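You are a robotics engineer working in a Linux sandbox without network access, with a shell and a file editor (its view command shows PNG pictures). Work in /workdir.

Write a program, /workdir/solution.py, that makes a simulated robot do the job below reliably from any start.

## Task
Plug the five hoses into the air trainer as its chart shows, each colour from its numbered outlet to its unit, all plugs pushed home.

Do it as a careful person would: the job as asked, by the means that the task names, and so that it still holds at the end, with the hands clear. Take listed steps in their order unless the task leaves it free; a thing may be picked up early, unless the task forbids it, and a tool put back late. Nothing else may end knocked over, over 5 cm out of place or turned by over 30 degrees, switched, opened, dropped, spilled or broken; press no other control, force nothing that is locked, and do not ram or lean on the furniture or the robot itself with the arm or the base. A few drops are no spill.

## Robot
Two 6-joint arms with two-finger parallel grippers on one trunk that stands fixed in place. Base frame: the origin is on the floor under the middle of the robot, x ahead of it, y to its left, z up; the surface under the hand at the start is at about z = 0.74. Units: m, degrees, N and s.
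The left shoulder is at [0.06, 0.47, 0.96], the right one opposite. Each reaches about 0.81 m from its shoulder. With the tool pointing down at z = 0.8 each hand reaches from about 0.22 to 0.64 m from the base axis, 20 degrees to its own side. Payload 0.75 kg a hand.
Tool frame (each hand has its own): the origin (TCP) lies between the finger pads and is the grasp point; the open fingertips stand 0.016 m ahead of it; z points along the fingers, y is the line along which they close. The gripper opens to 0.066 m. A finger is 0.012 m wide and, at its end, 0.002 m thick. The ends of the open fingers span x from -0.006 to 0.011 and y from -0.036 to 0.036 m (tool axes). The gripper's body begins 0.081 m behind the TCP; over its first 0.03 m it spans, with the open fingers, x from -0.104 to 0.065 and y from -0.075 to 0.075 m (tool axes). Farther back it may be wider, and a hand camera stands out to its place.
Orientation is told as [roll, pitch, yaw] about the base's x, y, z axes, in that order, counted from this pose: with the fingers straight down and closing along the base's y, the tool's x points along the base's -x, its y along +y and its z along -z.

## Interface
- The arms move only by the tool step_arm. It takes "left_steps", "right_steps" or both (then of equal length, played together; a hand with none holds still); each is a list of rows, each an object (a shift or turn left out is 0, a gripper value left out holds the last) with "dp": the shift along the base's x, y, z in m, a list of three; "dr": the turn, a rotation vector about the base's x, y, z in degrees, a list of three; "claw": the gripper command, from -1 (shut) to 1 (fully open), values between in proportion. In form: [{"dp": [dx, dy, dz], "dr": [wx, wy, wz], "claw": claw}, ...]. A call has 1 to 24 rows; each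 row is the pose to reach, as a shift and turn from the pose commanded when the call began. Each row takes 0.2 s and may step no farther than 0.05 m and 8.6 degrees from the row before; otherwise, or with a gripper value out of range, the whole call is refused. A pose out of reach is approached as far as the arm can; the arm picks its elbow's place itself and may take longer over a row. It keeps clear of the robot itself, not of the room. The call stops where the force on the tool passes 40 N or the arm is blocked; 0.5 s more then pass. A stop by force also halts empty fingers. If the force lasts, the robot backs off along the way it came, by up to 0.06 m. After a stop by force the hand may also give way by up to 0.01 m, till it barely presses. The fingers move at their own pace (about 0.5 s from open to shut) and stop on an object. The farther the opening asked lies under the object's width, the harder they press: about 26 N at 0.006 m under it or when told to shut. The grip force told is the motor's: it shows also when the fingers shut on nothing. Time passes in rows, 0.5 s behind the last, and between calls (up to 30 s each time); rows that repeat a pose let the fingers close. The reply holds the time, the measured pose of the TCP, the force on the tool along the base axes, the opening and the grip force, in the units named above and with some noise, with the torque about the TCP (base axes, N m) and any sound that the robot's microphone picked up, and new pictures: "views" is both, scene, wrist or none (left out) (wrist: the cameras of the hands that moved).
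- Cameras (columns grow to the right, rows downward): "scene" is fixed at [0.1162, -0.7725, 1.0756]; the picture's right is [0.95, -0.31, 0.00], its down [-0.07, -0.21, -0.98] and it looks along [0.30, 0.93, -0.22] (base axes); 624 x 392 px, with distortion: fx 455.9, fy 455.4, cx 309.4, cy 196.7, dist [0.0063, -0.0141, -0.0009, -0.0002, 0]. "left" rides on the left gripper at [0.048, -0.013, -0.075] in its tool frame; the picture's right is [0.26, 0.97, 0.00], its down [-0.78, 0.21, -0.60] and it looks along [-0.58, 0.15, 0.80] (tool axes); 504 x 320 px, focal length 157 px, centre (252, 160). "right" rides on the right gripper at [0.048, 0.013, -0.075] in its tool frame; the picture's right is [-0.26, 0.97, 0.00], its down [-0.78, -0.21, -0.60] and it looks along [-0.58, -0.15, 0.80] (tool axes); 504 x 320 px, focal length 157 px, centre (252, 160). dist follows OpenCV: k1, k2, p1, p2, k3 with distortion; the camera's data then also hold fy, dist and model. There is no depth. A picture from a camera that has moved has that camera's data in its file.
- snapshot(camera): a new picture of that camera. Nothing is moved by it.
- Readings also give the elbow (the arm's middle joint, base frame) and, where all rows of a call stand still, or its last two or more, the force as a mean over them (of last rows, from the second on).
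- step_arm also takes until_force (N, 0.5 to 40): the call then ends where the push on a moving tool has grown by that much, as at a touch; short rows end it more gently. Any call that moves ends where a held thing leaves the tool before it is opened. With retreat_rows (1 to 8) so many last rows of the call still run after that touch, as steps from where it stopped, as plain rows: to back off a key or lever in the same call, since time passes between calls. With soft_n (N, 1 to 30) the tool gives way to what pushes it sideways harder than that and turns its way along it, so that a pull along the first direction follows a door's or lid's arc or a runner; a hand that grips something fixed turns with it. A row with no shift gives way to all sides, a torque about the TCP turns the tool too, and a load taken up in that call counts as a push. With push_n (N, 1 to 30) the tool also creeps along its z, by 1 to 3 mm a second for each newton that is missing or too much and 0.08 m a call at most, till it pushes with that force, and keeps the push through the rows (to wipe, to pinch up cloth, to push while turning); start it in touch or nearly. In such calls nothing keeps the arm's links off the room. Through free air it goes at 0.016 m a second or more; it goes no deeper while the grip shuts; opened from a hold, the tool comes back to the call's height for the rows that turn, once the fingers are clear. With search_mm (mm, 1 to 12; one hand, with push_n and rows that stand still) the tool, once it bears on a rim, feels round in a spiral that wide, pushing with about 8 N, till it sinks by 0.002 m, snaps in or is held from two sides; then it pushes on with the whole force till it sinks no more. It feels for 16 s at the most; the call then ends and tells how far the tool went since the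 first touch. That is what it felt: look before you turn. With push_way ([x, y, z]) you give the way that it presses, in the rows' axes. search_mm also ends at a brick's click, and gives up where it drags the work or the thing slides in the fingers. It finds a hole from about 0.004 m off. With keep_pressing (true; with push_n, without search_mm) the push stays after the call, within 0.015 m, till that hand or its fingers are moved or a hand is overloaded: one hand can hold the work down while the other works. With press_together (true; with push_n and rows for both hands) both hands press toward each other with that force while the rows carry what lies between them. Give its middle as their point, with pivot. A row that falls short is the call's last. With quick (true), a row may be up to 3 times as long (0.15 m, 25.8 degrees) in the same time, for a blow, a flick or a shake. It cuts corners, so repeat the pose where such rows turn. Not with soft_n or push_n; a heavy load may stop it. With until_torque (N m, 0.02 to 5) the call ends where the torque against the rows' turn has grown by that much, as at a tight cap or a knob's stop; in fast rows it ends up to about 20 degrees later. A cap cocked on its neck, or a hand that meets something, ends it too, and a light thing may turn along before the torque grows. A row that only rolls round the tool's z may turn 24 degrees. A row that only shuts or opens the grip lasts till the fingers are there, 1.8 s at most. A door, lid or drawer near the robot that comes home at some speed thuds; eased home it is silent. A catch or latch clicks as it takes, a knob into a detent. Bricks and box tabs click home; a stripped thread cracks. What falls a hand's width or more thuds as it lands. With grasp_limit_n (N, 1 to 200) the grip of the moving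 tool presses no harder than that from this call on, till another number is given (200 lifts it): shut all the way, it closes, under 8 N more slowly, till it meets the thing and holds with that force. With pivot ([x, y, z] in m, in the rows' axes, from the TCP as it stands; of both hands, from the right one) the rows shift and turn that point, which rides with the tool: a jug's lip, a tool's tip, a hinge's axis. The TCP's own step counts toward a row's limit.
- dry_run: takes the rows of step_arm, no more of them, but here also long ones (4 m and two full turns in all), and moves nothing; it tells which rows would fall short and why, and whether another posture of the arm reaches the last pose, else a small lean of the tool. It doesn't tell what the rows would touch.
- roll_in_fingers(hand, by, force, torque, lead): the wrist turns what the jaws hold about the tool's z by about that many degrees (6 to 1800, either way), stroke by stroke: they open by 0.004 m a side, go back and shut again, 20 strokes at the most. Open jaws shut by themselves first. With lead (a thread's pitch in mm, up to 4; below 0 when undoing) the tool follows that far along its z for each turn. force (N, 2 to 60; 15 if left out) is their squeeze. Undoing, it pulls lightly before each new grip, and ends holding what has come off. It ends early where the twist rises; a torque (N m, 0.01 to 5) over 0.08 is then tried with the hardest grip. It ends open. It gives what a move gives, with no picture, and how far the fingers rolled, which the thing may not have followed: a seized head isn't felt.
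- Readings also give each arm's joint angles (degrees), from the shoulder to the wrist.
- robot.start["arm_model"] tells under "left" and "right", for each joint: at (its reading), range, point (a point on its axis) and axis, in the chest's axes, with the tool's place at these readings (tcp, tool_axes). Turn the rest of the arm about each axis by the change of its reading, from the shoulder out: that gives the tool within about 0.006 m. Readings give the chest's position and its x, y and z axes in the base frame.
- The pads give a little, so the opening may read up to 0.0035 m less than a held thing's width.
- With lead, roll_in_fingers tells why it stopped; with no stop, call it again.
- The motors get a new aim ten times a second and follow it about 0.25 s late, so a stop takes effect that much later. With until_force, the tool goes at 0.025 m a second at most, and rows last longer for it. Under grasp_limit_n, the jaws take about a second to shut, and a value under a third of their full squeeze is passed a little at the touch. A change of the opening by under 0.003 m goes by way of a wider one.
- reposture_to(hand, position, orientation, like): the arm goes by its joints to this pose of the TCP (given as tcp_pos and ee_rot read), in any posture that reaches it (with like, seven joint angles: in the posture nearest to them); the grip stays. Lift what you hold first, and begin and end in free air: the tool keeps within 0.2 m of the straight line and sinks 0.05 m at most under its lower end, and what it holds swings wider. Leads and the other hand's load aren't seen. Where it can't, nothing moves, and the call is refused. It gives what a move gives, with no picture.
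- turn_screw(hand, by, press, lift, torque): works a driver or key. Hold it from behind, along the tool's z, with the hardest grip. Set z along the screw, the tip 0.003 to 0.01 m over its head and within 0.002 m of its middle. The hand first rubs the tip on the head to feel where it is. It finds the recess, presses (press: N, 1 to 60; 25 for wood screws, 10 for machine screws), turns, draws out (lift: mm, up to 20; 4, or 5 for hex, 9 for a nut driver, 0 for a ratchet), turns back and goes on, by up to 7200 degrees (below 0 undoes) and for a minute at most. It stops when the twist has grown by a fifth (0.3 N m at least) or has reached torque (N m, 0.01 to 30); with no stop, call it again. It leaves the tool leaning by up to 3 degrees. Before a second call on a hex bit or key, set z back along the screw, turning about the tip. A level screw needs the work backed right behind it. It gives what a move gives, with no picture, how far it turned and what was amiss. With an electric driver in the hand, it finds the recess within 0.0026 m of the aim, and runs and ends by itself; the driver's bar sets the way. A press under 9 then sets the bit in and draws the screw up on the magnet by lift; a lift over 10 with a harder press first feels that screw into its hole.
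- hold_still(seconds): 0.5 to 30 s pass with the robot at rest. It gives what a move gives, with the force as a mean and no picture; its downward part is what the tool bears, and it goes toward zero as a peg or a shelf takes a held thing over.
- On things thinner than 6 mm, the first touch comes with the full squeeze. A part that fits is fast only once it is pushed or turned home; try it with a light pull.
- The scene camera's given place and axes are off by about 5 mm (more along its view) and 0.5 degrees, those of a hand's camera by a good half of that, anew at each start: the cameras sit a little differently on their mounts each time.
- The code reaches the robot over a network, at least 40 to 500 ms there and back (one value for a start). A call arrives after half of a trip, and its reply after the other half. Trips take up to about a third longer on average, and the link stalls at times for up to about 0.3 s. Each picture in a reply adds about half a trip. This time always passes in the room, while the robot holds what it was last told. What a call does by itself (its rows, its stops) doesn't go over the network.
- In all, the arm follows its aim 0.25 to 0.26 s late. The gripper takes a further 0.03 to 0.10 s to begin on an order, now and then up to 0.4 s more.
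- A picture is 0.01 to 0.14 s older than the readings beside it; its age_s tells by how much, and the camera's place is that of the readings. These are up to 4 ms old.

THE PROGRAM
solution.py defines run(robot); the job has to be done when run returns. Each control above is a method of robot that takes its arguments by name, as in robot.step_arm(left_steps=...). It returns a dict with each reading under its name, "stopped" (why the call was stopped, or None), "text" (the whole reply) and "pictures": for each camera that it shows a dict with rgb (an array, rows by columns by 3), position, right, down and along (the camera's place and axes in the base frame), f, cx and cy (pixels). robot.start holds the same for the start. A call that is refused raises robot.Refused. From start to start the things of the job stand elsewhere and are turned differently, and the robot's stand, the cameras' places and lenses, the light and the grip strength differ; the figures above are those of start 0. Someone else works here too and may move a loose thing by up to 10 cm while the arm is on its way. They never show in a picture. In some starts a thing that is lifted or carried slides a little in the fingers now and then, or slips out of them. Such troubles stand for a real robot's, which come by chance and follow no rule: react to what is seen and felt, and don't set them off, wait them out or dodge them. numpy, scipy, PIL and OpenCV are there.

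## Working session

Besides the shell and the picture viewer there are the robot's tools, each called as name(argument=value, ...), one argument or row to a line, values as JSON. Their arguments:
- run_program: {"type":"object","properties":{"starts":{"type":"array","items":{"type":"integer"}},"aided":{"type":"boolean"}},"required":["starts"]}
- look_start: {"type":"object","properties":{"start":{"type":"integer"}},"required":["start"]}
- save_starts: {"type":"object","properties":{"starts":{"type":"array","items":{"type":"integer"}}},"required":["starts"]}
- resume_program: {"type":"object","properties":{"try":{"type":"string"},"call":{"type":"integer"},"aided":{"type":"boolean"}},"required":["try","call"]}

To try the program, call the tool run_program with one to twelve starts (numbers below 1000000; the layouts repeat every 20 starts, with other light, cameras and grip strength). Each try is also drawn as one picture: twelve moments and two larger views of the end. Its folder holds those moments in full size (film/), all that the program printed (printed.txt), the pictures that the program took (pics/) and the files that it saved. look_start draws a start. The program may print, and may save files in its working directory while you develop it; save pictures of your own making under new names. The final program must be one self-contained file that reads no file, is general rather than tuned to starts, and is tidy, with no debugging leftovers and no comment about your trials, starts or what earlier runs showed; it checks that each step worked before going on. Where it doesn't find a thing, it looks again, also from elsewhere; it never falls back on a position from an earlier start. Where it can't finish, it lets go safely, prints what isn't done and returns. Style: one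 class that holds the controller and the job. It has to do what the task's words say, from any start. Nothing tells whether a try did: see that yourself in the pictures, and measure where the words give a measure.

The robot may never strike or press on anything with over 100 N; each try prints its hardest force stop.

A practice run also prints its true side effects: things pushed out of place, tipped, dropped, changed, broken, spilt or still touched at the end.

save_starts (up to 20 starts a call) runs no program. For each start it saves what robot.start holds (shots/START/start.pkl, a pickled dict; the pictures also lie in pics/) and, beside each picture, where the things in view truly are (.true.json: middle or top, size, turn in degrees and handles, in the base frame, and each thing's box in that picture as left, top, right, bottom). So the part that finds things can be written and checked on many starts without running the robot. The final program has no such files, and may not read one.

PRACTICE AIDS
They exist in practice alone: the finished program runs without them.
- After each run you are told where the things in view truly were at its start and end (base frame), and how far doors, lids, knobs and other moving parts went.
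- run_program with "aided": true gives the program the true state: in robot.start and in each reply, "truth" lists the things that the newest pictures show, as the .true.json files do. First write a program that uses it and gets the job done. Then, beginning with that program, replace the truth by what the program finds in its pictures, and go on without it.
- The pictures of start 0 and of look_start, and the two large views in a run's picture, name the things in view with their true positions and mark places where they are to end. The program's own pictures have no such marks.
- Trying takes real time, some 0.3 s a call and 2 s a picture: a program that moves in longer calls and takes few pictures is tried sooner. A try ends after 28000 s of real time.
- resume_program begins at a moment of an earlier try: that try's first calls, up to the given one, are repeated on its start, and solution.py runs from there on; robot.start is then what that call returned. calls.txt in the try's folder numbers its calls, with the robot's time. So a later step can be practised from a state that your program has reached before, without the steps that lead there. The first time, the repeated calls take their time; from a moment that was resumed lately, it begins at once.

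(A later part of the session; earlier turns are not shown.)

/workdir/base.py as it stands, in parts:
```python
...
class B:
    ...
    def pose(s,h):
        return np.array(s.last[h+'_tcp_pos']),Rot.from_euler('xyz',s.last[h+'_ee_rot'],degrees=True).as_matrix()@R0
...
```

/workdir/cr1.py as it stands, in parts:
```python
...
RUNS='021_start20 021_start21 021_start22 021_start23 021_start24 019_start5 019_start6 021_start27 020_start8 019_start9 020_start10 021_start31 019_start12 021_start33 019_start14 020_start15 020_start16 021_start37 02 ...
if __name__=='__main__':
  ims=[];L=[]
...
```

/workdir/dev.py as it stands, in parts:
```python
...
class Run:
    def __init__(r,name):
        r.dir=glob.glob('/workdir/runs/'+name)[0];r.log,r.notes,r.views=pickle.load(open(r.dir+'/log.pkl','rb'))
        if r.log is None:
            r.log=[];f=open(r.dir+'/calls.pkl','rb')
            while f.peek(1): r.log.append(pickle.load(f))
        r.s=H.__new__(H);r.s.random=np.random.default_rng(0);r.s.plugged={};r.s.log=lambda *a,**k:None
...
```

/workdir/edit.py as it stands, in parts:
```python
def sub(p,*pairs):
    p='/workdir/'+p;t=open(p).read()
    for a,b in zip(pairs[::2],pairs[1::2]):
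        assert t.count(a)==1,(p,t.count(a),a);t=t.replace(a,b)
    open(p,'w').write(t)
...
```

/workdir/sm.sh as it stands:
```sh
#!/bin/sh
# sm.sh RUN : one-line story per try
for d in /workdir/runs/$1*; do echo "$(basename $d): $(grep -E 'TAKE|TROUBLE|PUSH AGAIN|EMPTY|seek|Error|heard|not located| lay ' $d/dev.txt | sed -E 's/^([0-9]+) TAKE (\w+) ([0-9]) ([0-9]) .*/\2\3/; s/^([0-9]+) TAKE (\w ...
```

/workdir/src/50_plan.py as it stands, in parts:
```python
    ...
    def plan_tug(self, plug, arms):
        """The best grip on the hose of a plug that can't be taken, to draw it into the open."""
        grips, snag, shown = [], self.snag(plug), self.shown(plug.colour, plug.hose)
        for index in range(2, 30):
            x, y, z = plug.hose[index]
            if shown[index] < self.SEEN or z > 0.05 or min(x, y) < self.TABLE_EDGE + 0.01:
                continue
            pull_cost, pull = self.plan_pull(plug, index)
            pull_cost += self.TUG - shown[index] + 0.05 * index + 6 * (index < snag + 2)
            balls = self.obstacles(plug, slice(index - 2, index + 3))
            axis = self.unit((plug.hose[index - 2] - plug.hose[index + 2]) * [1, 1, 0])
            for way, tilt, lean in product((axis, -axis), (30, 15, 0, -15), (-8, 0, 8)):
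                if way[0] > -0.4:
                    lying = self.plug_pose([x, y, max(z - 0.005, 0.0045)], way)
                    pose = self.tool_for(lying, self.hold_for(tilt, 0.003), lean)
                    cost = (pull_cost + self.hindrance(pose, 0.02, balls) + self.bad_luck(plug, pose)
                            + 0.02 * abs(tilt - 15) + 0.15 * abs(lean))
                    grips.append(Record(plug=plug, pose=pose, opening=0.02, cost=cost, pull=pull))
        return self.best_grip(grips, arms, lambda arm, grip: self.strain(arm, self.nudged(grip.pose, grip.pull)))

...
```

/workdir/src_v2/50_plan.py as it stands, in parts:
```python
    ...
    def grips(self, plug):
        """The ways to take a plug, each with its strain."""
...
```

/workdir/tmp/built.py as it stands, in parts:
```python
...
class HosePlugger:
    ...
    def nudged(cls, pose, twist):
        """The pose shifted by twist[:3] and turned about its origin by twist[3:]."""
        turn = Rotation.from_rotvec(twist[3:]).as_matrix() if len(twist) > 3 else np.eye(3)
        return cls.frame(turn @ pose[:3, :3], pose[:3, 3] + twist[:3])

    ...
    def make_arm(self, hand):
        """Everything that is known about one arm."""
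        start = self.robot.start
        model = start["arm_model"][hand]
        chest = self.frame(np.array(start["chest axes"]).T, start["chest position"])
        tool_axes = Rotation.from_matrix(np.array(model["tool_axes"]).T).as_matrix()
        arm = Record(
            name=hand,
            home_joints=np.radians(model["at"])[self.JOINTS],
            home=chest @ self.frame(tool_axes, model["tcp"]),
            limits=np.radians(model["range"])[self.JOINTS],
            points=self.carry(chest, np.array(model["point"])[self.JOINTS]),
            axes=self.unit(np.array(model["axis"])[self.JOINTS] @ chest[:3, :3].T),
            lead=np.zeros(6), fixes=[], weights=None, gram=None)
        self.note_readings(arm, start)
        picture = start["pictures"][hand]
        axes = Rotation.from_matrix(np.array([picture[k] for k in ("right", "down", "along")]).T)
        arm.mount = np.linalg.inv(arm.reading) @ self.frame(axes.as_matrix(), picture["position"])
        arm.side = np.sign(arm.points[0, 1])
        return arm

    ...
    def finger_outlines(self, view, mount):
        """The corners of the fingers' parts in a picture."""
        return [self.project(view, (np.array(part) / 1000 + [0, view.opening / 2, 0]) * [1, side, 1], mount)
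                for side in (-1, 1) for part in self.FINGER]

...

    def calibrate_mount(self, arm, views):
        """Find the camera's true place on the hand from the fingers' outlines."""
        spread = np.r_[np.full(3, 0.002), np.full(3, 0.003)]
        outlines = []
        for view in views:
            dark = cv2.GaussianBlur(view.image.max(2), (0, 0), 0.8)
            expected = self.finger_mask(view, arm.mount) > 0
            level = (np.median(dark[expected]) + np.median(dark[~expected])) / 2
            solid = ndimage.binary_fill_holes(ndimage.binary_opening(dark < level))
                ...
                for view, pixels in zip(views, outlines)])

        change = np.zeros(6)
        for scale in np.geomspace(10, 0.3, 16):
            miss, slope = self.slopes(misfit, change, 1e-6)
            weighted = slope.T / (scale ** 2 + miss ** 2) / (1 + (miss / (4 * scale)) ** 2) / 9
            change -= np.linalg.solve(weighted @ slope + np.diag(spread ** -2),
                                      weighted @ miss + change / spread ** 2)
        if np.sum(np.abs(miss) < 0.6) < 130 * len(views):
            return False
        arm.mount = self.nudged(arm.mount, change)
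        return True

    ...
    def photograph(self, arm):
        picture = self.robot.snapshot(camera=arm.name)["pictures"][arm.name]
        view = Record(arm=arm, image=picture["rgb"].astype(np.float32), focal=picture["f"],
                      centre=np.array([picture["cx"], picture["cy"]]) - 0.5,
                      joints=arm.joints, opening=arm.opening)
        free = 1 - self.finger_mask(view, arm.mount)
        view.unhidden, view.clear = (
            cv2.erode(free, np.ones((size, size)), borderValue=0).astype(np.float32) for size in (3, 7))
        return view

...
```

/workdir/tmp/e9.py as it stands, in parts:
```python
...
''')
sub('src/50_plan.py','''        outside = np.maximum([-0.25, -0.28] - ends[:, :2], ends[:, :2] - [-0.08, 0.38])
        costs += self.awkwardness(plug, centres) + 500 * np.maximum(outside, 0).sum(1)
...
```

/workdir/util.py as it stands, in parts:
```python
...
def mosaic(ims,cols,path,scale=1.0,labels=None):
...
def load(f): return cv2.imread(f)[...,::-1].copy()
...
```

View /workdir/start0/pics/000_scene.png

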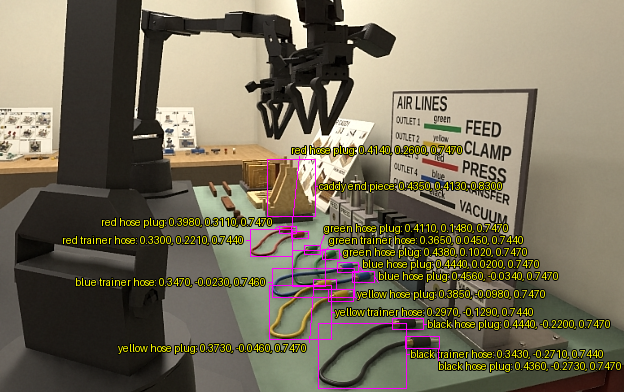

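```bash
cd /workdir; cat > tmp/e10.py <<'EOF'
import sys;sys.path.insert(0,'/workdir')
from edit import *
sub('src/50_plan.py','''                    grips.append(Record(plug=plug, pose=pose, opening=0.02, cost=cost, pull=pull))
''','''                    grips += [Record(plug=plug, pose=pose, opening=0.02, cost=cost + untilt,
                                     pull=pull + np.r_[0, 0, 0, untilt * pose[:3, 1]]) for untilt in (0, 0.5)]
''')
EOF
python tmp/e10.py; V=1 python pl2.py 021 38:502 33:200 2>&1 | cut -c1-160;  ./build.sh; rm -rf src_v6; cp -r src src_v6
```

```text
     red 5 (-71 237 8 h11) score 0.66 drawback 0.0 snag 2 left t20 o0.021 s5 cost 3.7
     tug red left at [-127.78  220.65   16.3 ] by [-115.48  -47.84    0.  ] cost 9.3
38:502 3.2s 0.4s ('red', 5, 'left', 'cost 9.3', 'tug', '(-71 237 8 h11)', array([-0.12, -0.05,  0.  ]))
     doubt blue (-76 8 8 h27) 0.48 fit 0.47 free 0.49 [-0.1  -0.01  0.  ]
     doubt black (-91 -134 9 h37) 0.48 fit 0.39 free 0.46 [-0.23 -0.31  0.07]
     black 7 (-91 -134 9 h37) score 0.48 drawback -12.0 snag 0 right t20 o0.030 s7 cost 12.3
     tug black right at [-124.21 -160.63   16.67] by [-92.39 -38.27  57.  ] cost 7.9
33:200 7.9s 0.5s ('black', 7, 'right', 'cost 7.9', 'tug', '(-91 -134 9 h37)', array([-0.09, -0.04,  1.  ]))
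```

run_program(
  starts=[40,42,43,44,50,51,53,54,57,58],
  aided=true,
)

```text
start 40: the program ran to its end; ended at 1171 s after 646 calls; force stops 0; side effects: none; picture: runs/022_start40/film.png
truly, at the start (base frame, m): green trainer hose middle [0.365, 0.045, 0.744]; green hose plug middle [0.411, 0.148, 0.747], turned -59.0 degrees; green hose plug middle [0.438, 0.102, 0.747], turned -59.0 degrees; yellow trainer hose middle [0.297, -0.129, 0.744]; yellow hose plug middle [0.373, -0.046, 0.747], turned -78.0 degrees; yellow hose plug middle [0.385, -0.098, 0.747], turned -78.0 degrees; red trainer hose middle [0.33, 0.221, 0.744]; red hose plug middle [0.398, 0.311, 0.747], turned -72.0 degrees; red hose plug middle [0.414, 0.26, 0.747], turned -72.0 degrees; blue trainer hose middle [0.347, -0.023, 0.746]; blue hose plug middle [0.444, 0.02, 0.747], turned -77.0 degrees; blue hose plug middle [0.456, -0.034, 0.747], turned -78.0 degrees; black trainer hose middle [0.343, -0.271, 0.744]; black hose plug middle [0.444, -0.22, 0.747], turned -98.0 degrees; black hose plug middle [0.436, -0.273, 0.747], turned -98.0 degrees; caddy end piece middle [0.435, 0.413, 0.83], turned -90.0 degrees
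truly, at the end (base frame, m): green trainer hose middle [0.404, 0.128, 0.781]; green hose plug middle [0.49, 0.25, 0.788], turned -89.0 degrees; green hose plug middle [0.49, 0.02, 0.788], turned -93.0 degrees; yellow trainer hose middle [0.397, -0.124, 0.778]; yellow hose plug middle [0.49, -0.017, 0.788], turned -89.0 degrees; yellow hose plug middle [0.49, -0.204, 0.788], turned -92.0 degrees; red trainer hose middle [0.403, 0.052, 0.789]; red hose plug middle [0.49, 0.175, 0.788], turned -88.0 degrees; red hose plug middle [0.49, -0.052, 0.788], turned -93.0 degrees; blue trainer hose middle [0.397, 0.011, 0.772]; blue hose plug middle [0.49, 0.1, 0.788], turned -89.0 degrees; blue hose plug middle [0.49, -0.088, 0.788], turned -92.0 degrees; black trainer hose middle [0.395, -0.222, 0.774]; black hose plug middle [0.49, -0.125, 0.788], turned -89.0 degrees; black hose plug middle [0.49, -0.285, 0.788], turned -91.0 degrees; caddy end piece middle [0.435, 0.413, 0.83], turned -90.0 degrees
All ten plugs are home.
plugged 10 troubles 0 real 1313 cpu 133 mem 448

start 42: the program ran to its end; ended at 1173 s after 666 calls; force stops 0; side effects: none; picture: runs/022_start42/film.png
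truly, at the start (base frame, m): green trainer hose middle [0.342, 0.085, 0.746]; green hose plug middle [0.403, 0.179, 0.748], turned -68.0 degrees; green hose plug middle [0.418, 0.136, 0.747], turned -65.0 degrees; yellow trainer hose middle [0.319, -0.156, 0.744]; yellow hose plug middle [0.399, -0.075, 0.747], turned -74.0 degrees; yellow hose plug middle [0.414, -0.127, 0.747], turned -74.0 degrees; red trainer hose middle [0.324, 0.194, 0.744]; red hose plug middle [0.374, 0.295, 0.747], turned -62.0 degrees; red hose plug middle [0.4, 0.248, 0.747], turned -62.0 degrees; blue trainer hose middle [0.341, 0.029, 0.746]; blue hose plug middle [0.454, 0.039, 0.747], turned -118.0 degrees; blue hose plug middle [0.426, -0.006, 0.747], turned -118.0 degrees; black trainer hose middle [0.294, -0.296, 0.744]; black hose plug middle [0.342, -0.194, 0.747], turned -61.0 degrees; black hose plug middle [0.369, -0.241, 0.747], turned -61.0 degrees; caddy end piece middle [0.435, 0.413, 0.83], turned -90.0 degrees
truly, at the end (base frame, m): green trainer hose middle [0.435, 0.121, 0.788]; green hose plug middle [0.49, 0.019, 0.788], turned 88.0 degrees; green hose plug middle [0.49, 0.249, 0.788], turned 95.0 degrees; yellow trainer hose middle [0.396, -0.12, 0.775]; yellow hose plug middle [0.49, -0.017, 0.788], turned -90.0 degrees; yellow hose plug middle [0.49, -0.205, 0.788], turned -91.0 degrees; red trainer hose middle [0.403, 0.053, 0.792]; red hose plug middle [0.49, 0.175, 0.789], turned -89.0 degrees; red hose plug middle [0.49, -0.053, 0.788], turned -91.0 degrees; blue trainer hose middle [0.397, 0.002, 0.777]; blue hose plug middle [0.49, 0.101, 0.787], turned -92.0 degrees; blue hose plug middle [0.49, -0.088, 0.788], turned -92.0 degrees; black trainer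 hose middle [0.396, -0.221, 0.77]; black hose plug middle [0.49, -0.125, 0.788], turned -90.0 degrees; black hose plug middle [0.49, -0.285, 0.788], turned -91.0 degrees; caddy end piece middle [0.435, 0.413, 0.83], turned -90.0 degrees
All ten plugs are home.
plugged 10 troubles 0 real 1360 cpu 130 mem 447

start 43: the program ran to its end; ended at 1634 s after 891 calls; force stops 0; side effects: none; picture: runs/022_start43/film.png
truly, at the start (base frame, m): green trainer hose middle [0.361, 0.018, 0.749]; green hose plug middle [0.428, 0.105, 0.747], turned -59.0 degrees; green hose plug middle [0.456, 0.059, 0.747], turned -59.0 degrees; yellow trainer hose middle [0.342, -0.205, 0.744]; yellow hose plug middle [0.424, -0.126, 0.747], turned -82.0 degrees; yellow hose plug middle [0.432, -0.18, 0.747], turned -81.0 degrees; red trainer hose middle [0.311, 0.164, 0.744]; red hose plug middle [0.41, 0.219, 0.747], turned -96.0 degrees; red hose plug middle [0.404, 0.165, 0.747], turned -96.0 degrees; blue trainer hose middle [0.317, -0.03, 0.744]; blue hose plug middle [0.427, -0.008, 0.747], turned -114.0 degrees; blue hose plug middle [0.406, -0.057, 0.747], turned -114.0 degrees; black trainer hose middle [0.363, -0.362, 0.744]; black hose plug middle [0.432, -0.272, 0.747], turned -73.0 degrees; black hose plug middle [0.448, -0.324, 0.747], turned -73.0 degrees; caddy end piece middle [0.485, 0.363, 0.83], turned -90.0 degrees
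truly, at the end (base frame, m): green trainer hose middle [0.454, 0.081, 0.769]; green hose plug middle [0.539, 0.199, 0.788], turned -87.0 degrees; green hose plug middle [0.539, -0.03, 0.788], turned -94.0 degrees; yellow trainer hose middle [0.448, -0.175, 0.772]; yellow hose plug middle [0.54, -0.068, 0.788], turned -89.0 degrees; yellow hose plug middle [0.54, -0.254, 0.788], turned -92.0 degrees; red trainer hose middle [0.441, 0.046, 0.774]; red hose plug middle [0.339, 0.013, 0.774], turned -9.0 degrees; red hose plug middle [0.54, 0.124, 0.788], turned -87.0 degrees; blue trainer hose middle [0.449, -0.055, 0.77]; blue hose plug middle [0.54, 0.05, 0.788], turned -89.0 degrees; blue hose plug middle [0.54, -0.138, 0.788], turned -92.0 degrees; black trainer hose middle [0.447, -0.269, 0.767]; black hose plug middle [0.54, -0.175, 0.788], turned -90.0 degrees; black hose plug middle [0.54, -0.335, 0.788], turned -91.0 degrees; caddy end piece middle [0.485, 0.363, 0.83], turned -90.0 degrees
Traceback (most recent call last):
  File "solution.py", line 1718, in run
    s.run()
    ~~~~~^^
  File "solution.py", line 1665, in run
    self.work()
    ~~~~~~~~~^^
  File "solution.py", line 1652, in work
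    self.handle(grip)
    ~~~~~~~~~~~^^^^^^
  File "solution.py", line 1629, in handle
    self.log("TAKE", grip.plug.colour, grip.plug.socket, getattr(grip, "socket", "tug"), grip.arm.name)
    ~~~~~~~~^^^^^^^^^^^^^^^^^^^^^^^^^^^^^^^^^^^^^^^^^^^^^^^^^^^^^^^^^^^^^^^^^^^^^^^^^^^^^^^^^^^^^^^^^^^
  File "solution.py", line 1691, in _log
    if r.takes[-9:].count(r.takes[-1]) == 9: raise KeyError('dev stop')
                                             ^^^^^^^^^^^^^^^^^^^^^^^^^^
KeyError: 'dev stop'

plugged 9 troubles 0 real 1927 cpu 175 mem 447

start 44: the program ran to its end; ended at 1171 s after 590 calls; force stops 0; side effects: none; picture: runs/022_start44/film.png
truly, at the start (base frame, m): green trainer hose middle [0.338, 0.165, 0.744]; green hose plug middle [0.44, 0.211, 0.747], turned -102.0 degrees; green hose plug middle [0.43, 0.159, 0.747], turned -101.0 degrees; yellow trainer hose middle [0.307, -0.047, 0.747]; yellow hose plug middle [0.421, -0.034, 0.747], turned -118.0 degrees; yellow hose plug middle [0.393, -0.082, 0.747], turned -119.0 degrees; red trainer hose middle [0.253, 0.198, 0.744]; red hose plug middle [0.325, 0.289, 0.747], turned -71.0 degrees; red hose plug middle [0.341, 0.228, 0.747], turned -77.0 degrees; blue trainer hose middle [0.313, 0.007, 0.746]; blue hose plug middle [0.407, 0.068, 0.748], turned -91.0 degrees; blue hose plug middle [0.403, 0.024, 0.748], turned -87.0 degrees; black trainer hose middle [0.311, -0.202, 0.744]; black hose plug middle [0.421, -0.175, 0.747], turned -112.0 degrees; black hose plug middle [0.401, -0.225, 0.747], turned -112.0 degrees
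truly, at the end (base frame, m): green trainer hose middle [0.405, 0.178, 0.777]; green hose plug middle [0.49, 0.3, 0.788], turned -89.0 degrees; green hose plug middle [0.49, 0.07, 0.788], turned -92.0 degrees; yellow trainer hose middle [0.396, -0.073, 0.784]; yellow hose plug middle [0.49, 0.033, 0.788], turned -89.0 degrees; yellow hose plug middle [0.49, -0.154, 0.788], turned -92.0 degrees; red trainer hose middle [0.403, 0.102, 0.789]; red hose plug middle [0.49, 0.225, 0.788], turned -89.0 degrees; red hose plug middle [0.49, -0.002, 0.788], turned -92.0 degrees; blue trainer hose middle [0.397, 0.043, 0.78]; blue hose plug middle [0.49, 0.15, 0.788], turned -88.0 degrees; blue hose plug middle [0.49, -0.038, 0.788], turned -93.0 degrees; black trainer hose middle [0.395, -0.172, 0.772]; black hose plug middle [0.49, -0.075, 0.788], turned -89.0 degrees; black hose plug middle [0.49, -0.235, 0.788], turned -91.0 degrees; caddy end piece middle [0.435, 0.463, 0.83], turned -90.0 degrees
All ten plugs are home.
plugged 10 troubles 0 real 1321 cpu 120 mem 447

start 50: the program ran to its end; ended at 1080 s after 591 calls; force stops 0; side effects: none; picture: runs/022_start50/film.png
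truly, at the start (base frame, m): green trainer hose middle [0.366, 0.281, 0.744]; green hose plug middle [0.462, 0.343, 0.747], turned -90.0 degrees; green hose plug middle [0.458, 0.289, 0.747], turned -92.0 degrees; yellow trainer hose middle [0.272, -0.001, 0.746]; yellow hose plug middle [0.382, 0.02, 0.748], turned 136.0 degrees; yellow hose plug middle [0.351, 0.041, 0.747], turned 126.0 degrees; red trainer hose middle [0.261, 0.269, 0.744]; red hose plug middle [0.335, 0.352, 0.747], turned -75.0 degrees; red hose plug middle [0.324, 0.33, 0.747], turned -57.0 degrees; blue trainer hose middle [0.302, 0.067, 0.747]; blue hose plug middle [0.339, 0.174, 0.748], turned -52.0 degrees; blue hose plug middle [0.367, 0.132, 0.748], turned -52.0 degrees; black trainer hose middle [0.326, -0.088, 0.744]; black hose plug middle [0.432, -0.05, 0.747], turned -106.0 degrees; black hose plug middle [0.417, -0.102, 0.747], turned -106.0 degrees; caddy end piece middle [0.435, 0.563, 0.83], turned -90.0 degrees
truly, at the end (base frame, m): green trainer hose middle [0.405, 0.277, 0.78]; green hose plug middle [0.49, 0.4, 0.788], turned -89.0 degrees; green hose plug middle [0.49, 0.169, 0.788], turned -91.0 degrees; yellow trainer hose middle [0.399, 0.052, 0.773]; yellow hose plug middle [0.49, -0.055, 0.788], turned 89.0 degrees; yellow hose plug middle [0.49, 0.133, 0.788], turned 91.0 degrees; red trainer hose middle [0.403, 0.203, 0.783]; red hose plug middle [0.49, 0.325, 0.788], turned -89.0 degrees; red hose plug middle [0.49, 0.098, 0.788], turned -92.0 degrees; blue trainer hose middle [0.398, 0.145, 0.771]; blue hose plug middle [0.49, 0.25, 0.788], turned -89.0 degrees; blue hose plug middle [0.49, 0.062, 0.788], turned -92.0 degrees; black trainer hose middle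 [0.396, -0.072, 0.772]; black hose plug middle [0.49, 0.025, 0.788], turned -89.0 degrees; black hose plug middle [0.49, -0.135, 0.788], turned -91.0 degrees; caddy end piece middle [0.435, 0.563, 0.83], turned -90.0 degrees
All ten plugs are home.
plugged 10 troubles 0 real 1238 cpu 121 mem 448

start 51: the program ran to its end; ended at 1402 s after 778 calls; force stops 0; side effects: none; picture: runs/022_start51/film.png
truly, at the start (base frame, m): green trainer hose middle [0.336, 0.104, 0.75]; green hose plug middle [0.446, 0.126, 0.748], turned 132.0 degrees; green hose plug middle [0.418, 0.092, 0.747], turned 96.0 degrees; yellow trainer hose middle [0.301, -0.102, 0.744]; yellow hose plug middle [0.405, -0.056, 0.747], turned -102.0 degrees; yellow hose plug middle [0.394, -0.109, 0.747], turned -102.0 degrees; red trainer hose middle [0.298, 0.219, 0.744]; red hose plug middle [0.385, 0.291, 0.747], turned -85.0 degrees; red hose plug middle [0.385, 0.245, 0.747], turned -80.0 degrees; blue trainer hose middle [0.258, 0.026, 0.744]; blue hose plug middle [0.364, 0.065, 0.747], turned -104.0 degrees; blue hose plug middle [0.351, 0.013, 0.747], turned -104.0 degrees; black trainer hose middle [0.376, -0.304, 0.744]; black hose plug middle [0.429, -0.204, 0.747], turned -63.0 degrees; black hose plug middle [0.453, -0.252, 0.747], turned -63.0 degrees; caddy end piece middle [0.435, 0.413, 0.83], turned -90.0 degrees
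truly, at the end (base frame, m): green trainer hose middle [0.404, 0.144, 0.784]; green hose plug middle [0.49, 0.02, 0.788], turned 88.0 degrees; green hose plug middle [0.49, 0.249, 0.788], turned 92.0 degrees; yellow trainer hose middle [0.397, -0.124, 0.774]; yellow hose plug middle [0.49, -0.017, 0.788], turned -89.0 degrees; yellow hose plug middle [0.49, -0.204, 0.788], turned -92.0 degrees; red trainer hose middle [0.403, 0.053, 0.788]; red hose plug middle [0.49, 0.175, 0.788], turned -89.0 degrees; red hose plug middle [0.49, -0.052, 0.788], turned -91.0 degrees; blue trainer hose middle [0.398, -0.006, 0.775]; blue hose plug middle [0.49, 0.1, 0.788], turned -89.0 degrees; blue hose plug middle [0.49, -0.088, 0.788], turned -92.0 degrees; black trainer hose middle [0.396, -0.221, 0.769]; black hose plug middle [0.49, -0.125, 0.788], turned -89.0 degrees; black hose plug middle [0.49, -0.284, 0.788], turned -92.0 degrees; caddy end piece middle [0.435, 0.413, 0.83], turned -90.0 degrees
All ten plugs are home.
plugged 10 troubles 0 real 1608 cpu 162 mem 447

start 53: the program ran to its end; ended at 1321 s after 689 calls; force stops 0; side effects: none; picture: runs/022_start53/film.png
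truly, at the start (base frame, m): green trainer hose middle [0.343, 0.104, 0.744]; green hose plug middle [0.417, 0.189, 0.747], turned -77.0 degrees; green hose plug middle [0.43, 0.137, 0.747], turned -77.0 degrees; yellow trainer hose middle [0.347, -0.116, 0.747]; yellow hose plug middle [0.385, -0.006, 0.748], turned -54.0 degrees; yellow hose plug middle [0.431, -0.069, 0.748], turned -67.0 degrees; red trainer hose middle [0.365, 0.267, 0.744]; red hose plug middle [0.436, 0.355, 0.747], turned -75.0 degrees; red hose plug middle [0.451, 0.303, 0.747], turned -75.0 degrees; blue trainer hose middle [0.348, -0.003, 0.746]; blue hose plug middle [0.421, 0.086, 0.747], turned -73.0 degrees; blue hose plug middle [0.434, 0.03, 0.748], turned -75.0 degrees; black trainer hose middle [0.293, -0.225, 0.745]; black hose plug middle [0.399, -0.197, 0.748], turned -111.0 degrees; black hose plug middle [0.385, -0.235, 0.747], turned -104.0 degrees; caddy end piece middle [0.435, 0.463, 0.83], turned -90.0 degrees
truly, at the end (base frame, m): green trainer hose middle [0.408, 0.176, 0.769]; green hose plug middle [0.49, 0.3, 0.788], turned -89.0 degrees; green hose plug middle [0.49, 0.07, 0.788], turned -92.0 degrees; yellow trainer hose middle [0.399, -0.073, 0.769]; yellow hose plug middle [0.49, 0.033, 0.788], turned -89.0 degrees; yellow hose plug middle [0.49, -0.154, 0.788], turned -92.0 degrees; red trainer hose middle [0.404, 0.103, 0.779]; red hose plug middle [0.49, 0.225, 0.788], turned -89.0 degrees; red hose plug middle [0.49, -0.003, 0.788], turned -91.0 degrees; blue trainer hose middle [0.398, 0.045, 0.774]; blue hose plug middle [0.49, 0.15, 0.788], turned -89.0 degrees; blue hose plug middle [0.49, -0.038, 0.788], turned -92.0 degrees; black trainer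 hose middle [0.397, -0.17, 0.766]; black hose plug middle [0.49, -0.075, 0.788], turned -89.0 degrees; black hose plug middle [0.49, -0.235, 0.788], turned -91.0 degrees; caddy end piece middle [0.435, 0.463, 0.83], turned -90.0 degrees
All ten plugs are home.
plugged 10 troubles 1 real 1487 cpu 142 mem 447

start 54: the program ran to its end; ended at 1550 s after 852 calls; force stops 0; side effects: none; picture: runs/022_start54/film.png
truly, at the start (base frame, m): green trainer hose middle [0.343, 0.122, 0.746]; green hose plug middle [0.418, 0.208, 0.748], turned -74.0 degrees; green hose plug middle [0.426, 0.159, 0.747], turned -74.0 degrees; yellow trainer hose middle [0.288, -0.071, 0.744]; yellow hose plug middle [0.381, -0.006, 0.747], turned -90.0 degrees; yellow hose plug middle [0.381, -0.06, 0.747], turned -90.0 degrees; red trainer hose middle [0.325, 0.294, 0.744]; red hose plug middle [0.437, 0.308, 0.747], turned -118.0 degrees; red hose plug middle [0.412, 0.26, 0.747], turned -118.0 degrees; blue trainer hose middle [0.308, 0.041, 0.747]; blue hose plug middle [0.418, 0.065, 0.747], turned -111.0 degrees; blue hose plug middle [0.397, 0.024, 0.747], turned -108.0 degrees; black trainer hose middle [0.374, -0.2, 0.744]; black hose plug middle [0.427, -0.1, 0.747], turned -63.0 degrees; black hose plug middle [0.451, -0.148, 0.747], turned -63.0 degrees
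truly, at the end (base frame, m): green trainer hose middle [0.424, 0.167, 0.792]; green hose plug middle [0.49, 0.069, 0.788], turned 91.0 degrees; green hose plug middle [0.49, 0.299, 0.788], turned -87.0 degrees; yellow trainer hose middle [0.397, -0.073, 0.775]; yellow hose plug middle [0.49, 0.033, 0.788], turned -90.0 degrees; yellow hose plug middle [0.49, -0.154, 0.788], turned -92.0 degrees; red trainer hose middle [0.434, 0.096, 0.817]; red hose plug middle [0.49, 0.225, 0.788], turned -90.0 degrees; red hose plug middle [0.49, -0.003, 0.788], turned -91.0 degrees; blue trainer hose middle [0.397, 0.06, 0.782]; blue hose plug middle [0.49, 0.151, 0.788], turned -93.0 degrees; blue hose plug middle [0.49, -0.038, 0.788], turned -92.0 degrees; black trainer hose middle [0.396, -0.171, 0.769]; black hose plug middle [0.49, -0.075, 0.788], turned -89.0 degrees; black hose plug middle [0.49, -0.235, 0.788], turned -91.0 degrees; caddy end piece middle [0.435, 0.463, 0.83], turned -90.0 degrees
All ten plugs are home.
plugged 10 troubles 5 real 1768 cpu 155 mem 447

start 57: the program ran to its end; ended at 1185 s after 621 calls; force stops 0; side effects: none; picture: runs/022_start57/film.png
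truly, at the start (base frame, m): green trainer hose middle [0.344, 0.161, 0.746]; green hose plug middle [0.432, 0.233, 0.747], turned -86.0 degrees; green hose plug middle [0.434, 0.179, 0.748], turned -86.0 degrees; yellow trainer hose middle [0.37, -0.06, 0.744]; yellow hose plug middle [0.443, 0.026, 0.747], turned -75.0 degrees; yellow hose plug middle [0.456, -0.026, 0.747], turned -75.0 degrees; red trainer hose middle [0.302, 0.358, 0.744]; red hose plug middle [0.41, 0.391, 0.747], turned -109.0 degrees; red hose plug middle [0.393, 0.34, 0.747], turned -108.0 degrees; blue trainer hose middle [0.294, 0.065, 0.745]; blue hose plug middle [0.392, 0.111, 0.748], turned -102.0 degrees; blue hose plug middle [0.386, 0.077, 0.747], turned -90.0 degrees; black trainer hose middle [0.349, -0.179, 0.744]; black hose plug middle [0.437, -0.109, 0.747], turned -87.0 degrees; black hose plug middle [0.441, -0.162, 0.747], turned -87.0 degrees
truly, at the end (base frame, m): green trainer hose middle [0.406, 0.229, 0.771]; green hose plug middle [0.49, 0.35, 0.788], turned -89.0 degrees; green hose plug middle [0.49, 0.12, 0.788], turned -92.0 degrees; yellow trainer hose middle [0.4, -0.024, 0.766]; yellow hose plug middle [0.49, 0.083, 0.788], turned -89.0 degrees; yellow hose plug middle [0.49, -0.104, 0.788], turned -92.0 degrees; red trainer hose middle [0.403, 0.154, 0.778]; red hose plug middle [0.49, 0.275, 0.788], turned -89.0 degrees; red hose plug middle [0.49, 0.048, 0.788], turned -92.0 degrees; blue trainer hose middle [0.401, 0.096, 0.767]; blue hose plug middle [0.49, 0.2, 0.788], turned -89.0 degrees; blue hose plug middle [0.49, 0.012, 0.788], turned -92.0 degrees; black trainer hose middle [0.395, -0.121, 0.774]; black hose plug middle [0.49, -0.025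, 0.788], turned -89.0 degrees; black hose plug middle [0.49, -0.185, 0.788], turned -91.0 degrees; caddy end piece middle [0.435, 0.513, 0.83], turned -90.0 degrees
All ten plugs are home.
plugged 10 troubles 0 real 1358 cpu 142 mem 447

start 58: the program ran to its end; ended at 14 s after 12 calls; force stops 0; side effects: none; picture: runs/022_start58/film.png
truly, at the start (base frame, m): green trainer hose middle [0.276, 0.105, 0.744]; green hose plug middle [0.352, 0.189, 0.747], turned -77.0 degrees; green hose plug middle [0.364, 0.136, 0.747], turned -77.0 degrees; yellow trainer hose middle [0.293, -0.07, 0.744]; yellow hose plug middle [0.393, -0.017, 0.747], turned -98.0 degrees; yellow hose plug middle [0.386, -0.071, 0.747], turned -98.0 degrees; red trainer hose middle [0.329, 0.222, 0.744]; red hose plug middle [0.425, 0.282, 0.747], turned -81.0 degrees; red hose plug middle [0.433, 0.228, 0.747], turned -81.0 degrees; blue trainer hose middle [0.334, 0.077, 0.744]; blue hose plug middle [0.434, 0.125, 0.747], turned -111.0 degrees; blue hose plug middle [0.414, 0.075, 0.747], turned -112.0 degrees; black trainer hose middle [0.328, -0.144, 0.744]; black hose plug middle [0.438, -0.117, 0.747], turned -112.0 degrees; black hose plug middle [0.418, -0.167, 0.747], turned -112.0 degrees; caddy end piece middle [0.435, 0.463, 0.83], turned -90.0 degrees
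truly, at the end (base frame, m): green trainer hose middle [0.276, 0.105, 0.744]; green hose plug middle [0.352, 0.189, 0.747], turned -77.0 degrees; green hose plug middle [0.364, 0.136, 0.747], turned -77.0 degrees; yellow trainer hose middle [0.293, -0.07, 0.744]; yellow hose plug middle [0.393, -0.017, 0.747], turned -98.0 degrees; yellow hose plug middle [0.386, -0.071, 0.747], turned -98.0 degrees; red trainer hose middle [0.329, 0.222, 0.744]; red hose plug middle [0.425, 0.282, 0.747], turned -81.0 degrees; red hose plug middle [0.433, 0.228, 0.747], turned -81.0 degrees; blue trainer hose middle [0.334, 0.077, 0.744]; blue hose plug middle [0.434, 0.125, 0.747], turned -111.0 degrees; blue hose plug middle [0.414, 0.075, 0.747], turned -112.0 degrees; black trainer hose middle [0.328, -0.144, 0.744]; black hose plug middle [0.438, -0.117, 0.747], turned -112.0 degrees; black hose plug middle [0.418, -0.167, 0.747], turned -112.0 degrees; caddy end piece middle [0.435, 0.463, 0.83], turned -90.0 degrees
Not done: no hose is plugged in, because the left camera doesn't show its fingers.
plugged 0 troubles 0 real 11 cpu 1 mem 120
```

```bash
cd /workdir; sh sm.sh 022 | cut -c1-900; ls runs/022_start58/pics; python - <<'EOF'
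from util import *
P=sorted(glob.glob('runs/022_start58/pics/*left.png'))
mosaic([cv2.imread(p)[...,::-1].copy() for p in P],3,'tmp/m.png',1,[p[-12:] for p in P])
EOF
```

```text
022_start40: black9;black7;blue2;blue6;yellow8;yellow4;green0;green3;red5;522:red1-tug;553:red1-tug;red1;
022_start42: black9;black7;132 PUSH AGAIN 7 0.0130;yellow8;yellow4;blue6;blue2;green3;378 not located;432:green0-tug;green0;466 not located;red5;red1;603 PUSH AGAIN 0 0.0124;627 PUSH AGAIN 2 0.0127;
022_start43: black9;black7;yellow8;yellow4;blue6;blue2;green3;green0;470:red5-None;lay;red1;558:red5-None;lay;592:red5-tug;625:red5-None;lay;659:red5-tug;691:red5-tug;723:red5-None;lay;red5;lay;837 seat 5 red EMPTY 0.01;853:red5-None;lay;891:red5-None;    self.log("TAKE", grip.plug.colour, grip.plug.socket, getattr(grip, "socket", "tug"), grip.arm.name);    if r.takes[-9:].count(r.takes[-1]) == 9: raise KeyError('dev stop');KeyError: 'dev stop';
022_start44: black9;black7;yellow8;yellow4;green3;green0;blue6;blue2;red5;red1;
022_start50: black9;black7;blue6;blue2;yellow4;yellow8;347 PUSH AGAIN 8 0.0094;green3;green0;red5;red1;
022_start51: black9;black7;yellow8;yellow4;blue6;blue2;green3;432:green0-tug;463:green0-tug;493:green0-tug;526:green0-tug;557:green0-tug;green0;red5;red1;739 PUSH AGAIN 2 0.0123;
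022_start53: yellow8;yellow4;111 TROUBLE something lies under the fingertips;yellow4;black7;193 not located;black9;lay;black9;green3;green0;411 PUSH AGAIN 0 0.0130;blue2;blue6;red5;red1;646 PUSH AGAIN 0 0.0129;
022_start54: black9;black7;yellow8;yellow4;blue6;blue2;red5;396 PUSH AGAIN 5 0.0130;red1;438 not located;green3;488 not located;553:green0-tug;566 TROUBLE the fingers stand 0.0000 m apart and have no proper hold;585:green0-tug;595 TROUBLE the fingers stand 0.0000 m apart and have no proper hold;614:green0-tug;623 TROUBLE the fingers stand 0.0000 m apart and have no proper hold;642:green0-tug;652 TROUBLE the fingers stand 0.0000 m apart and have no proper hold;671:green0-tug;683 TROUBLE the fingers stand 0.0000 m apart and have no proper hold;702:green0-None;705 not located;lay;green0;769 PUSH AGAIN 0 0.0128;789 PUSH AGAIN 0 0.0129;814 PUSH AGAIN 2 0.0130;
022_start57: yellow8;yellow4;162 not located;167 seek black [-0.23 -0.33  0.  ];green3;green0;269 not located;274 seek black [-0.21 -0.33  0.  ];black9;322:black7-tug;black7;402 not located;blue2;blue6;511 not located;red5;562 not located;red1;
022_start58: 
000_left.json
000_left.png
000_right.json
000_right.png
000_scene.json
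000_scene.png
002_left.json
002_left.png
005_left.json
005_left.png
007_left.json
007_left.png
009_left.json
009_left.png
012_left.json
012_left.png
014_left.json
014_left.png
```

View /workdir/tmp/m.png

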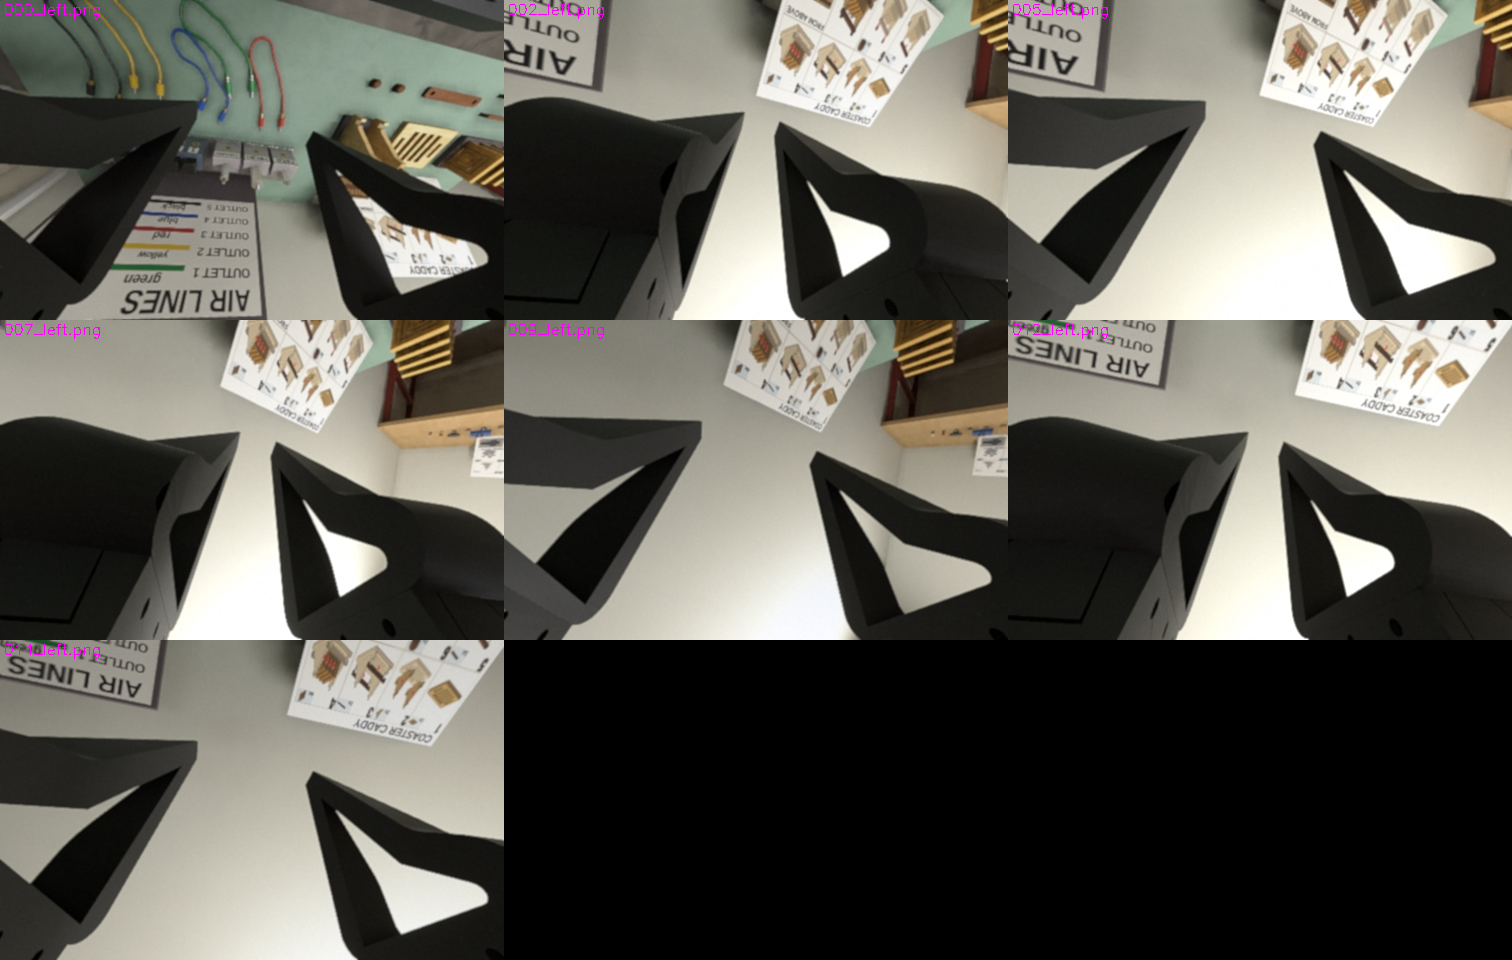

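```bash
cd /workdir; cat > cm.py <<'EOF'
"mount calibration on all runs"
from dev import *
import built,re,inspect,textwrap
src=textwrap.dedent(inspect.getsource(H.calibrate_mount)).replace("    if np.sum(np.abs(miss)","    self.dbg=(miss,change,outlines)\n    if np.sum(np.abs(miss)");ns={};exec(src,vars(built),ns);H.calibrate_mount=ns['calibrate_mount']
def first(d,n=30):
    f=open(d+'/calls.pkl','rb');L=[]
    while f.peek(1) and len(L)<n: L.append(pickle.load(f))
    return L
def cal(d,hand,k=0):
    L=first(d);s=H(Record(start=L[0][2],Refused=KeyError));a=s.arms[hand];V=[];op=None
    for n,kw,o in L[1:]:
        op=o.get(a.name+'_width',op)
        if n=='snapshot' and kw['camera']==a.name:
            p=o['pictures'][a.name];V.append(Record(image=p['rgb'].astype('f4'),focal=p['f'],centre=np.array([p['cx'],p['cy']])-.5,opening=op))
    V=V[2*k:2*k+2];m=a.mount;ok=s.calibrate_mount(a,V);return s,V,m
if __name__=='__main__':
  np.set_printoptions(precision=1,suppress=True)
  for d in sorted(glob.glob('runs/02[1-9]_*')):
    o=[]
    for h in (0,1):
        try: s,V,m=cal(d,h)
        except Exception: continue
        miss,ch,_=s.dbg;o.append('%d/%d %s %s f%.0f'%((abs(miss)<.6).sum(),len(miss),ch[:3]*1000,np.degrees(ch[3:]),V[0].focal))
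    print(d[5:],*o)
EOF
python cm.py
```

```text
021_start20 500/556 [1.2 1.7 1.6] [-0.1  0.1  0.1] f157 489/573 [ 0.8 -1.  -2.1] [ 0.   0.1 -0.1] f157
021_start21 492/562 [ 1.4 -1.8  0.5] [-0.  -0.2  0. ] f157 510/591 [-2.1  1.1  0.5] [ 0.2 -0.2 -0. ] f157
021_start22 479/531 [-2.1  2.7  2.2] [-0.1 -0.1 -0.1] f157 524/573 [-1.3  2.1 -1.8] [-0.  -0.1  0.2] f157
021_start23 497/589 [-0.8 -1.5 -3.5] [ 0.2 -0.  -0.1] f157 489/537 [-4.4  0.4  2.7] [-0.1  0.1  0.3] f157
021_start24 500/571 [ 3.8 -0.3 -3.3] [-0.   0.2  0.1] f157 493/561 [ 1.1 -2.1  2.3] [-0.   0.   0.3] f157
021_start27 517/568 [-0.6  0.6 -1.5] [ 0.1 -0.   0. ] f157 509/570 [ 4.2 -2.  -3.7] [-0.1 -0.1  0.1] f157
021_start31 507/558 [-0.1  0.2 -0.3] [ 0.1 -0.   0.1] f157 532/572 [ 1.3 -2.6 -2.8] [ 0.  -0.3 -0.2] f157
021_start33 518/563 [ 3.9 -1.5 -2. ] [-0.1  0.1 -0.4] f157 520/574 [-1.   2.7 -0.7] [ 0.3 -0.3 -0.1] f157
021_start37 485/570 [ 1.4 -1.6 -1.7] [ 0.1  0.2 -0. ] f157 505/601 [-4.1  1.3  0.3] [-0.1  0.   0.1] f157
021_start38 505/596 [ 0.5  0.1 -5. ] [ 0.   0.1 -0.1] f157 519/577 [-2.5  1.3  1.9] [-0.1  0.1  0.2] f157
022_start40 494/563 [ 2.6 -3.8 -0.3] [ 0.  -0.1 -0.1] f157 471/527 [-3.2 -1.   3.6] [-0.1  0.2 -0.1] f157
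022_start42 525/572 [ 1.4  1.2 -1.4] [ 0.1 -0.  -0.1] f157 514/571 [-1.7  2.6  1.1] [-0.1 -0.2  0.1] f157
022_start43 506/578 [-1.4 -0.6 -3.5] [-0.1 -0.  -0. ] f157 518/573 [-1.8  0.2 -0.5] [ 0.   0.2 -0. ] f157
022_start44 481/580 [ 1.3 -1.7 -4.9] [-0.1  0.1 -0.3] f157 522/578 [-0.4  2.7  1.3] [ 0.1 -0.  -0. ] f157
022_start50 440/556 [-3.2  2.5  1.8] [-0.2  0.1 -0.1] f157 498/627 [ 0.3  2.  -4.8] [-0.  0. -0.] f157
022_start51 508/563 [ 1.6 -1.8 -0.8] [-0.1 -0.1  0. ] f157 526/584 [-1.6 -1.5 -2.8] [-0.1 -0.   0.2] f157
022_start53 522/580 [ 2.1  1.6 -4.9] [ 0.   0.1 -0.2] f157 498/572 [ 1.8  1.5 -1. ] [ 0.1 -0.1 -0.2] f157
022_start54 506/567 [ 4.  -3.7 -2.4] [-0.5  0.1  0.2] f157 485/559 [-0.2 -3.1  0.7] [-0.2  0.  -0.2] f157
022_start57 495/567 [-2.2 -0.2  1. ] [-0.1 -0.  -0.1] f157 488/584 [ 1.2  0.4 -3.7] [0.1 0.2 0.1] f157
022_start58 221/541 [-8.1  2.5 -0.6] [0.1 0.  0.4] f157
```

```bash
cd /workdir; cat > t1.py <<'EOF'
from cm import *
s,V,m=cal('runs/022_start58',0);miss,ch,O=s.dbg;ims=[]
for M in (m,s.nudged(m,ch)):
  for v,o in zip(V,O):
    im=cv2.resize(v.image.astype('u1'),None,fx=1.4,fy=1.4)
    for c in s.finger_outlines(v,M): cv2.polylines(im,[cv2.convexHull((np.clip(c,-3000,3000)*1.4).astype(np.int32))],True,(255,0,255),1)
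    for p in o: cv2.circle(im,tuple((p*1.4).astype(int)),1,(0,255,0),-1)
    ims.append(im)
mosaic(ims,2,'tmp/m.png',1,list('abcd'))
EOF
python t1.py
```

```text
(no output)
```

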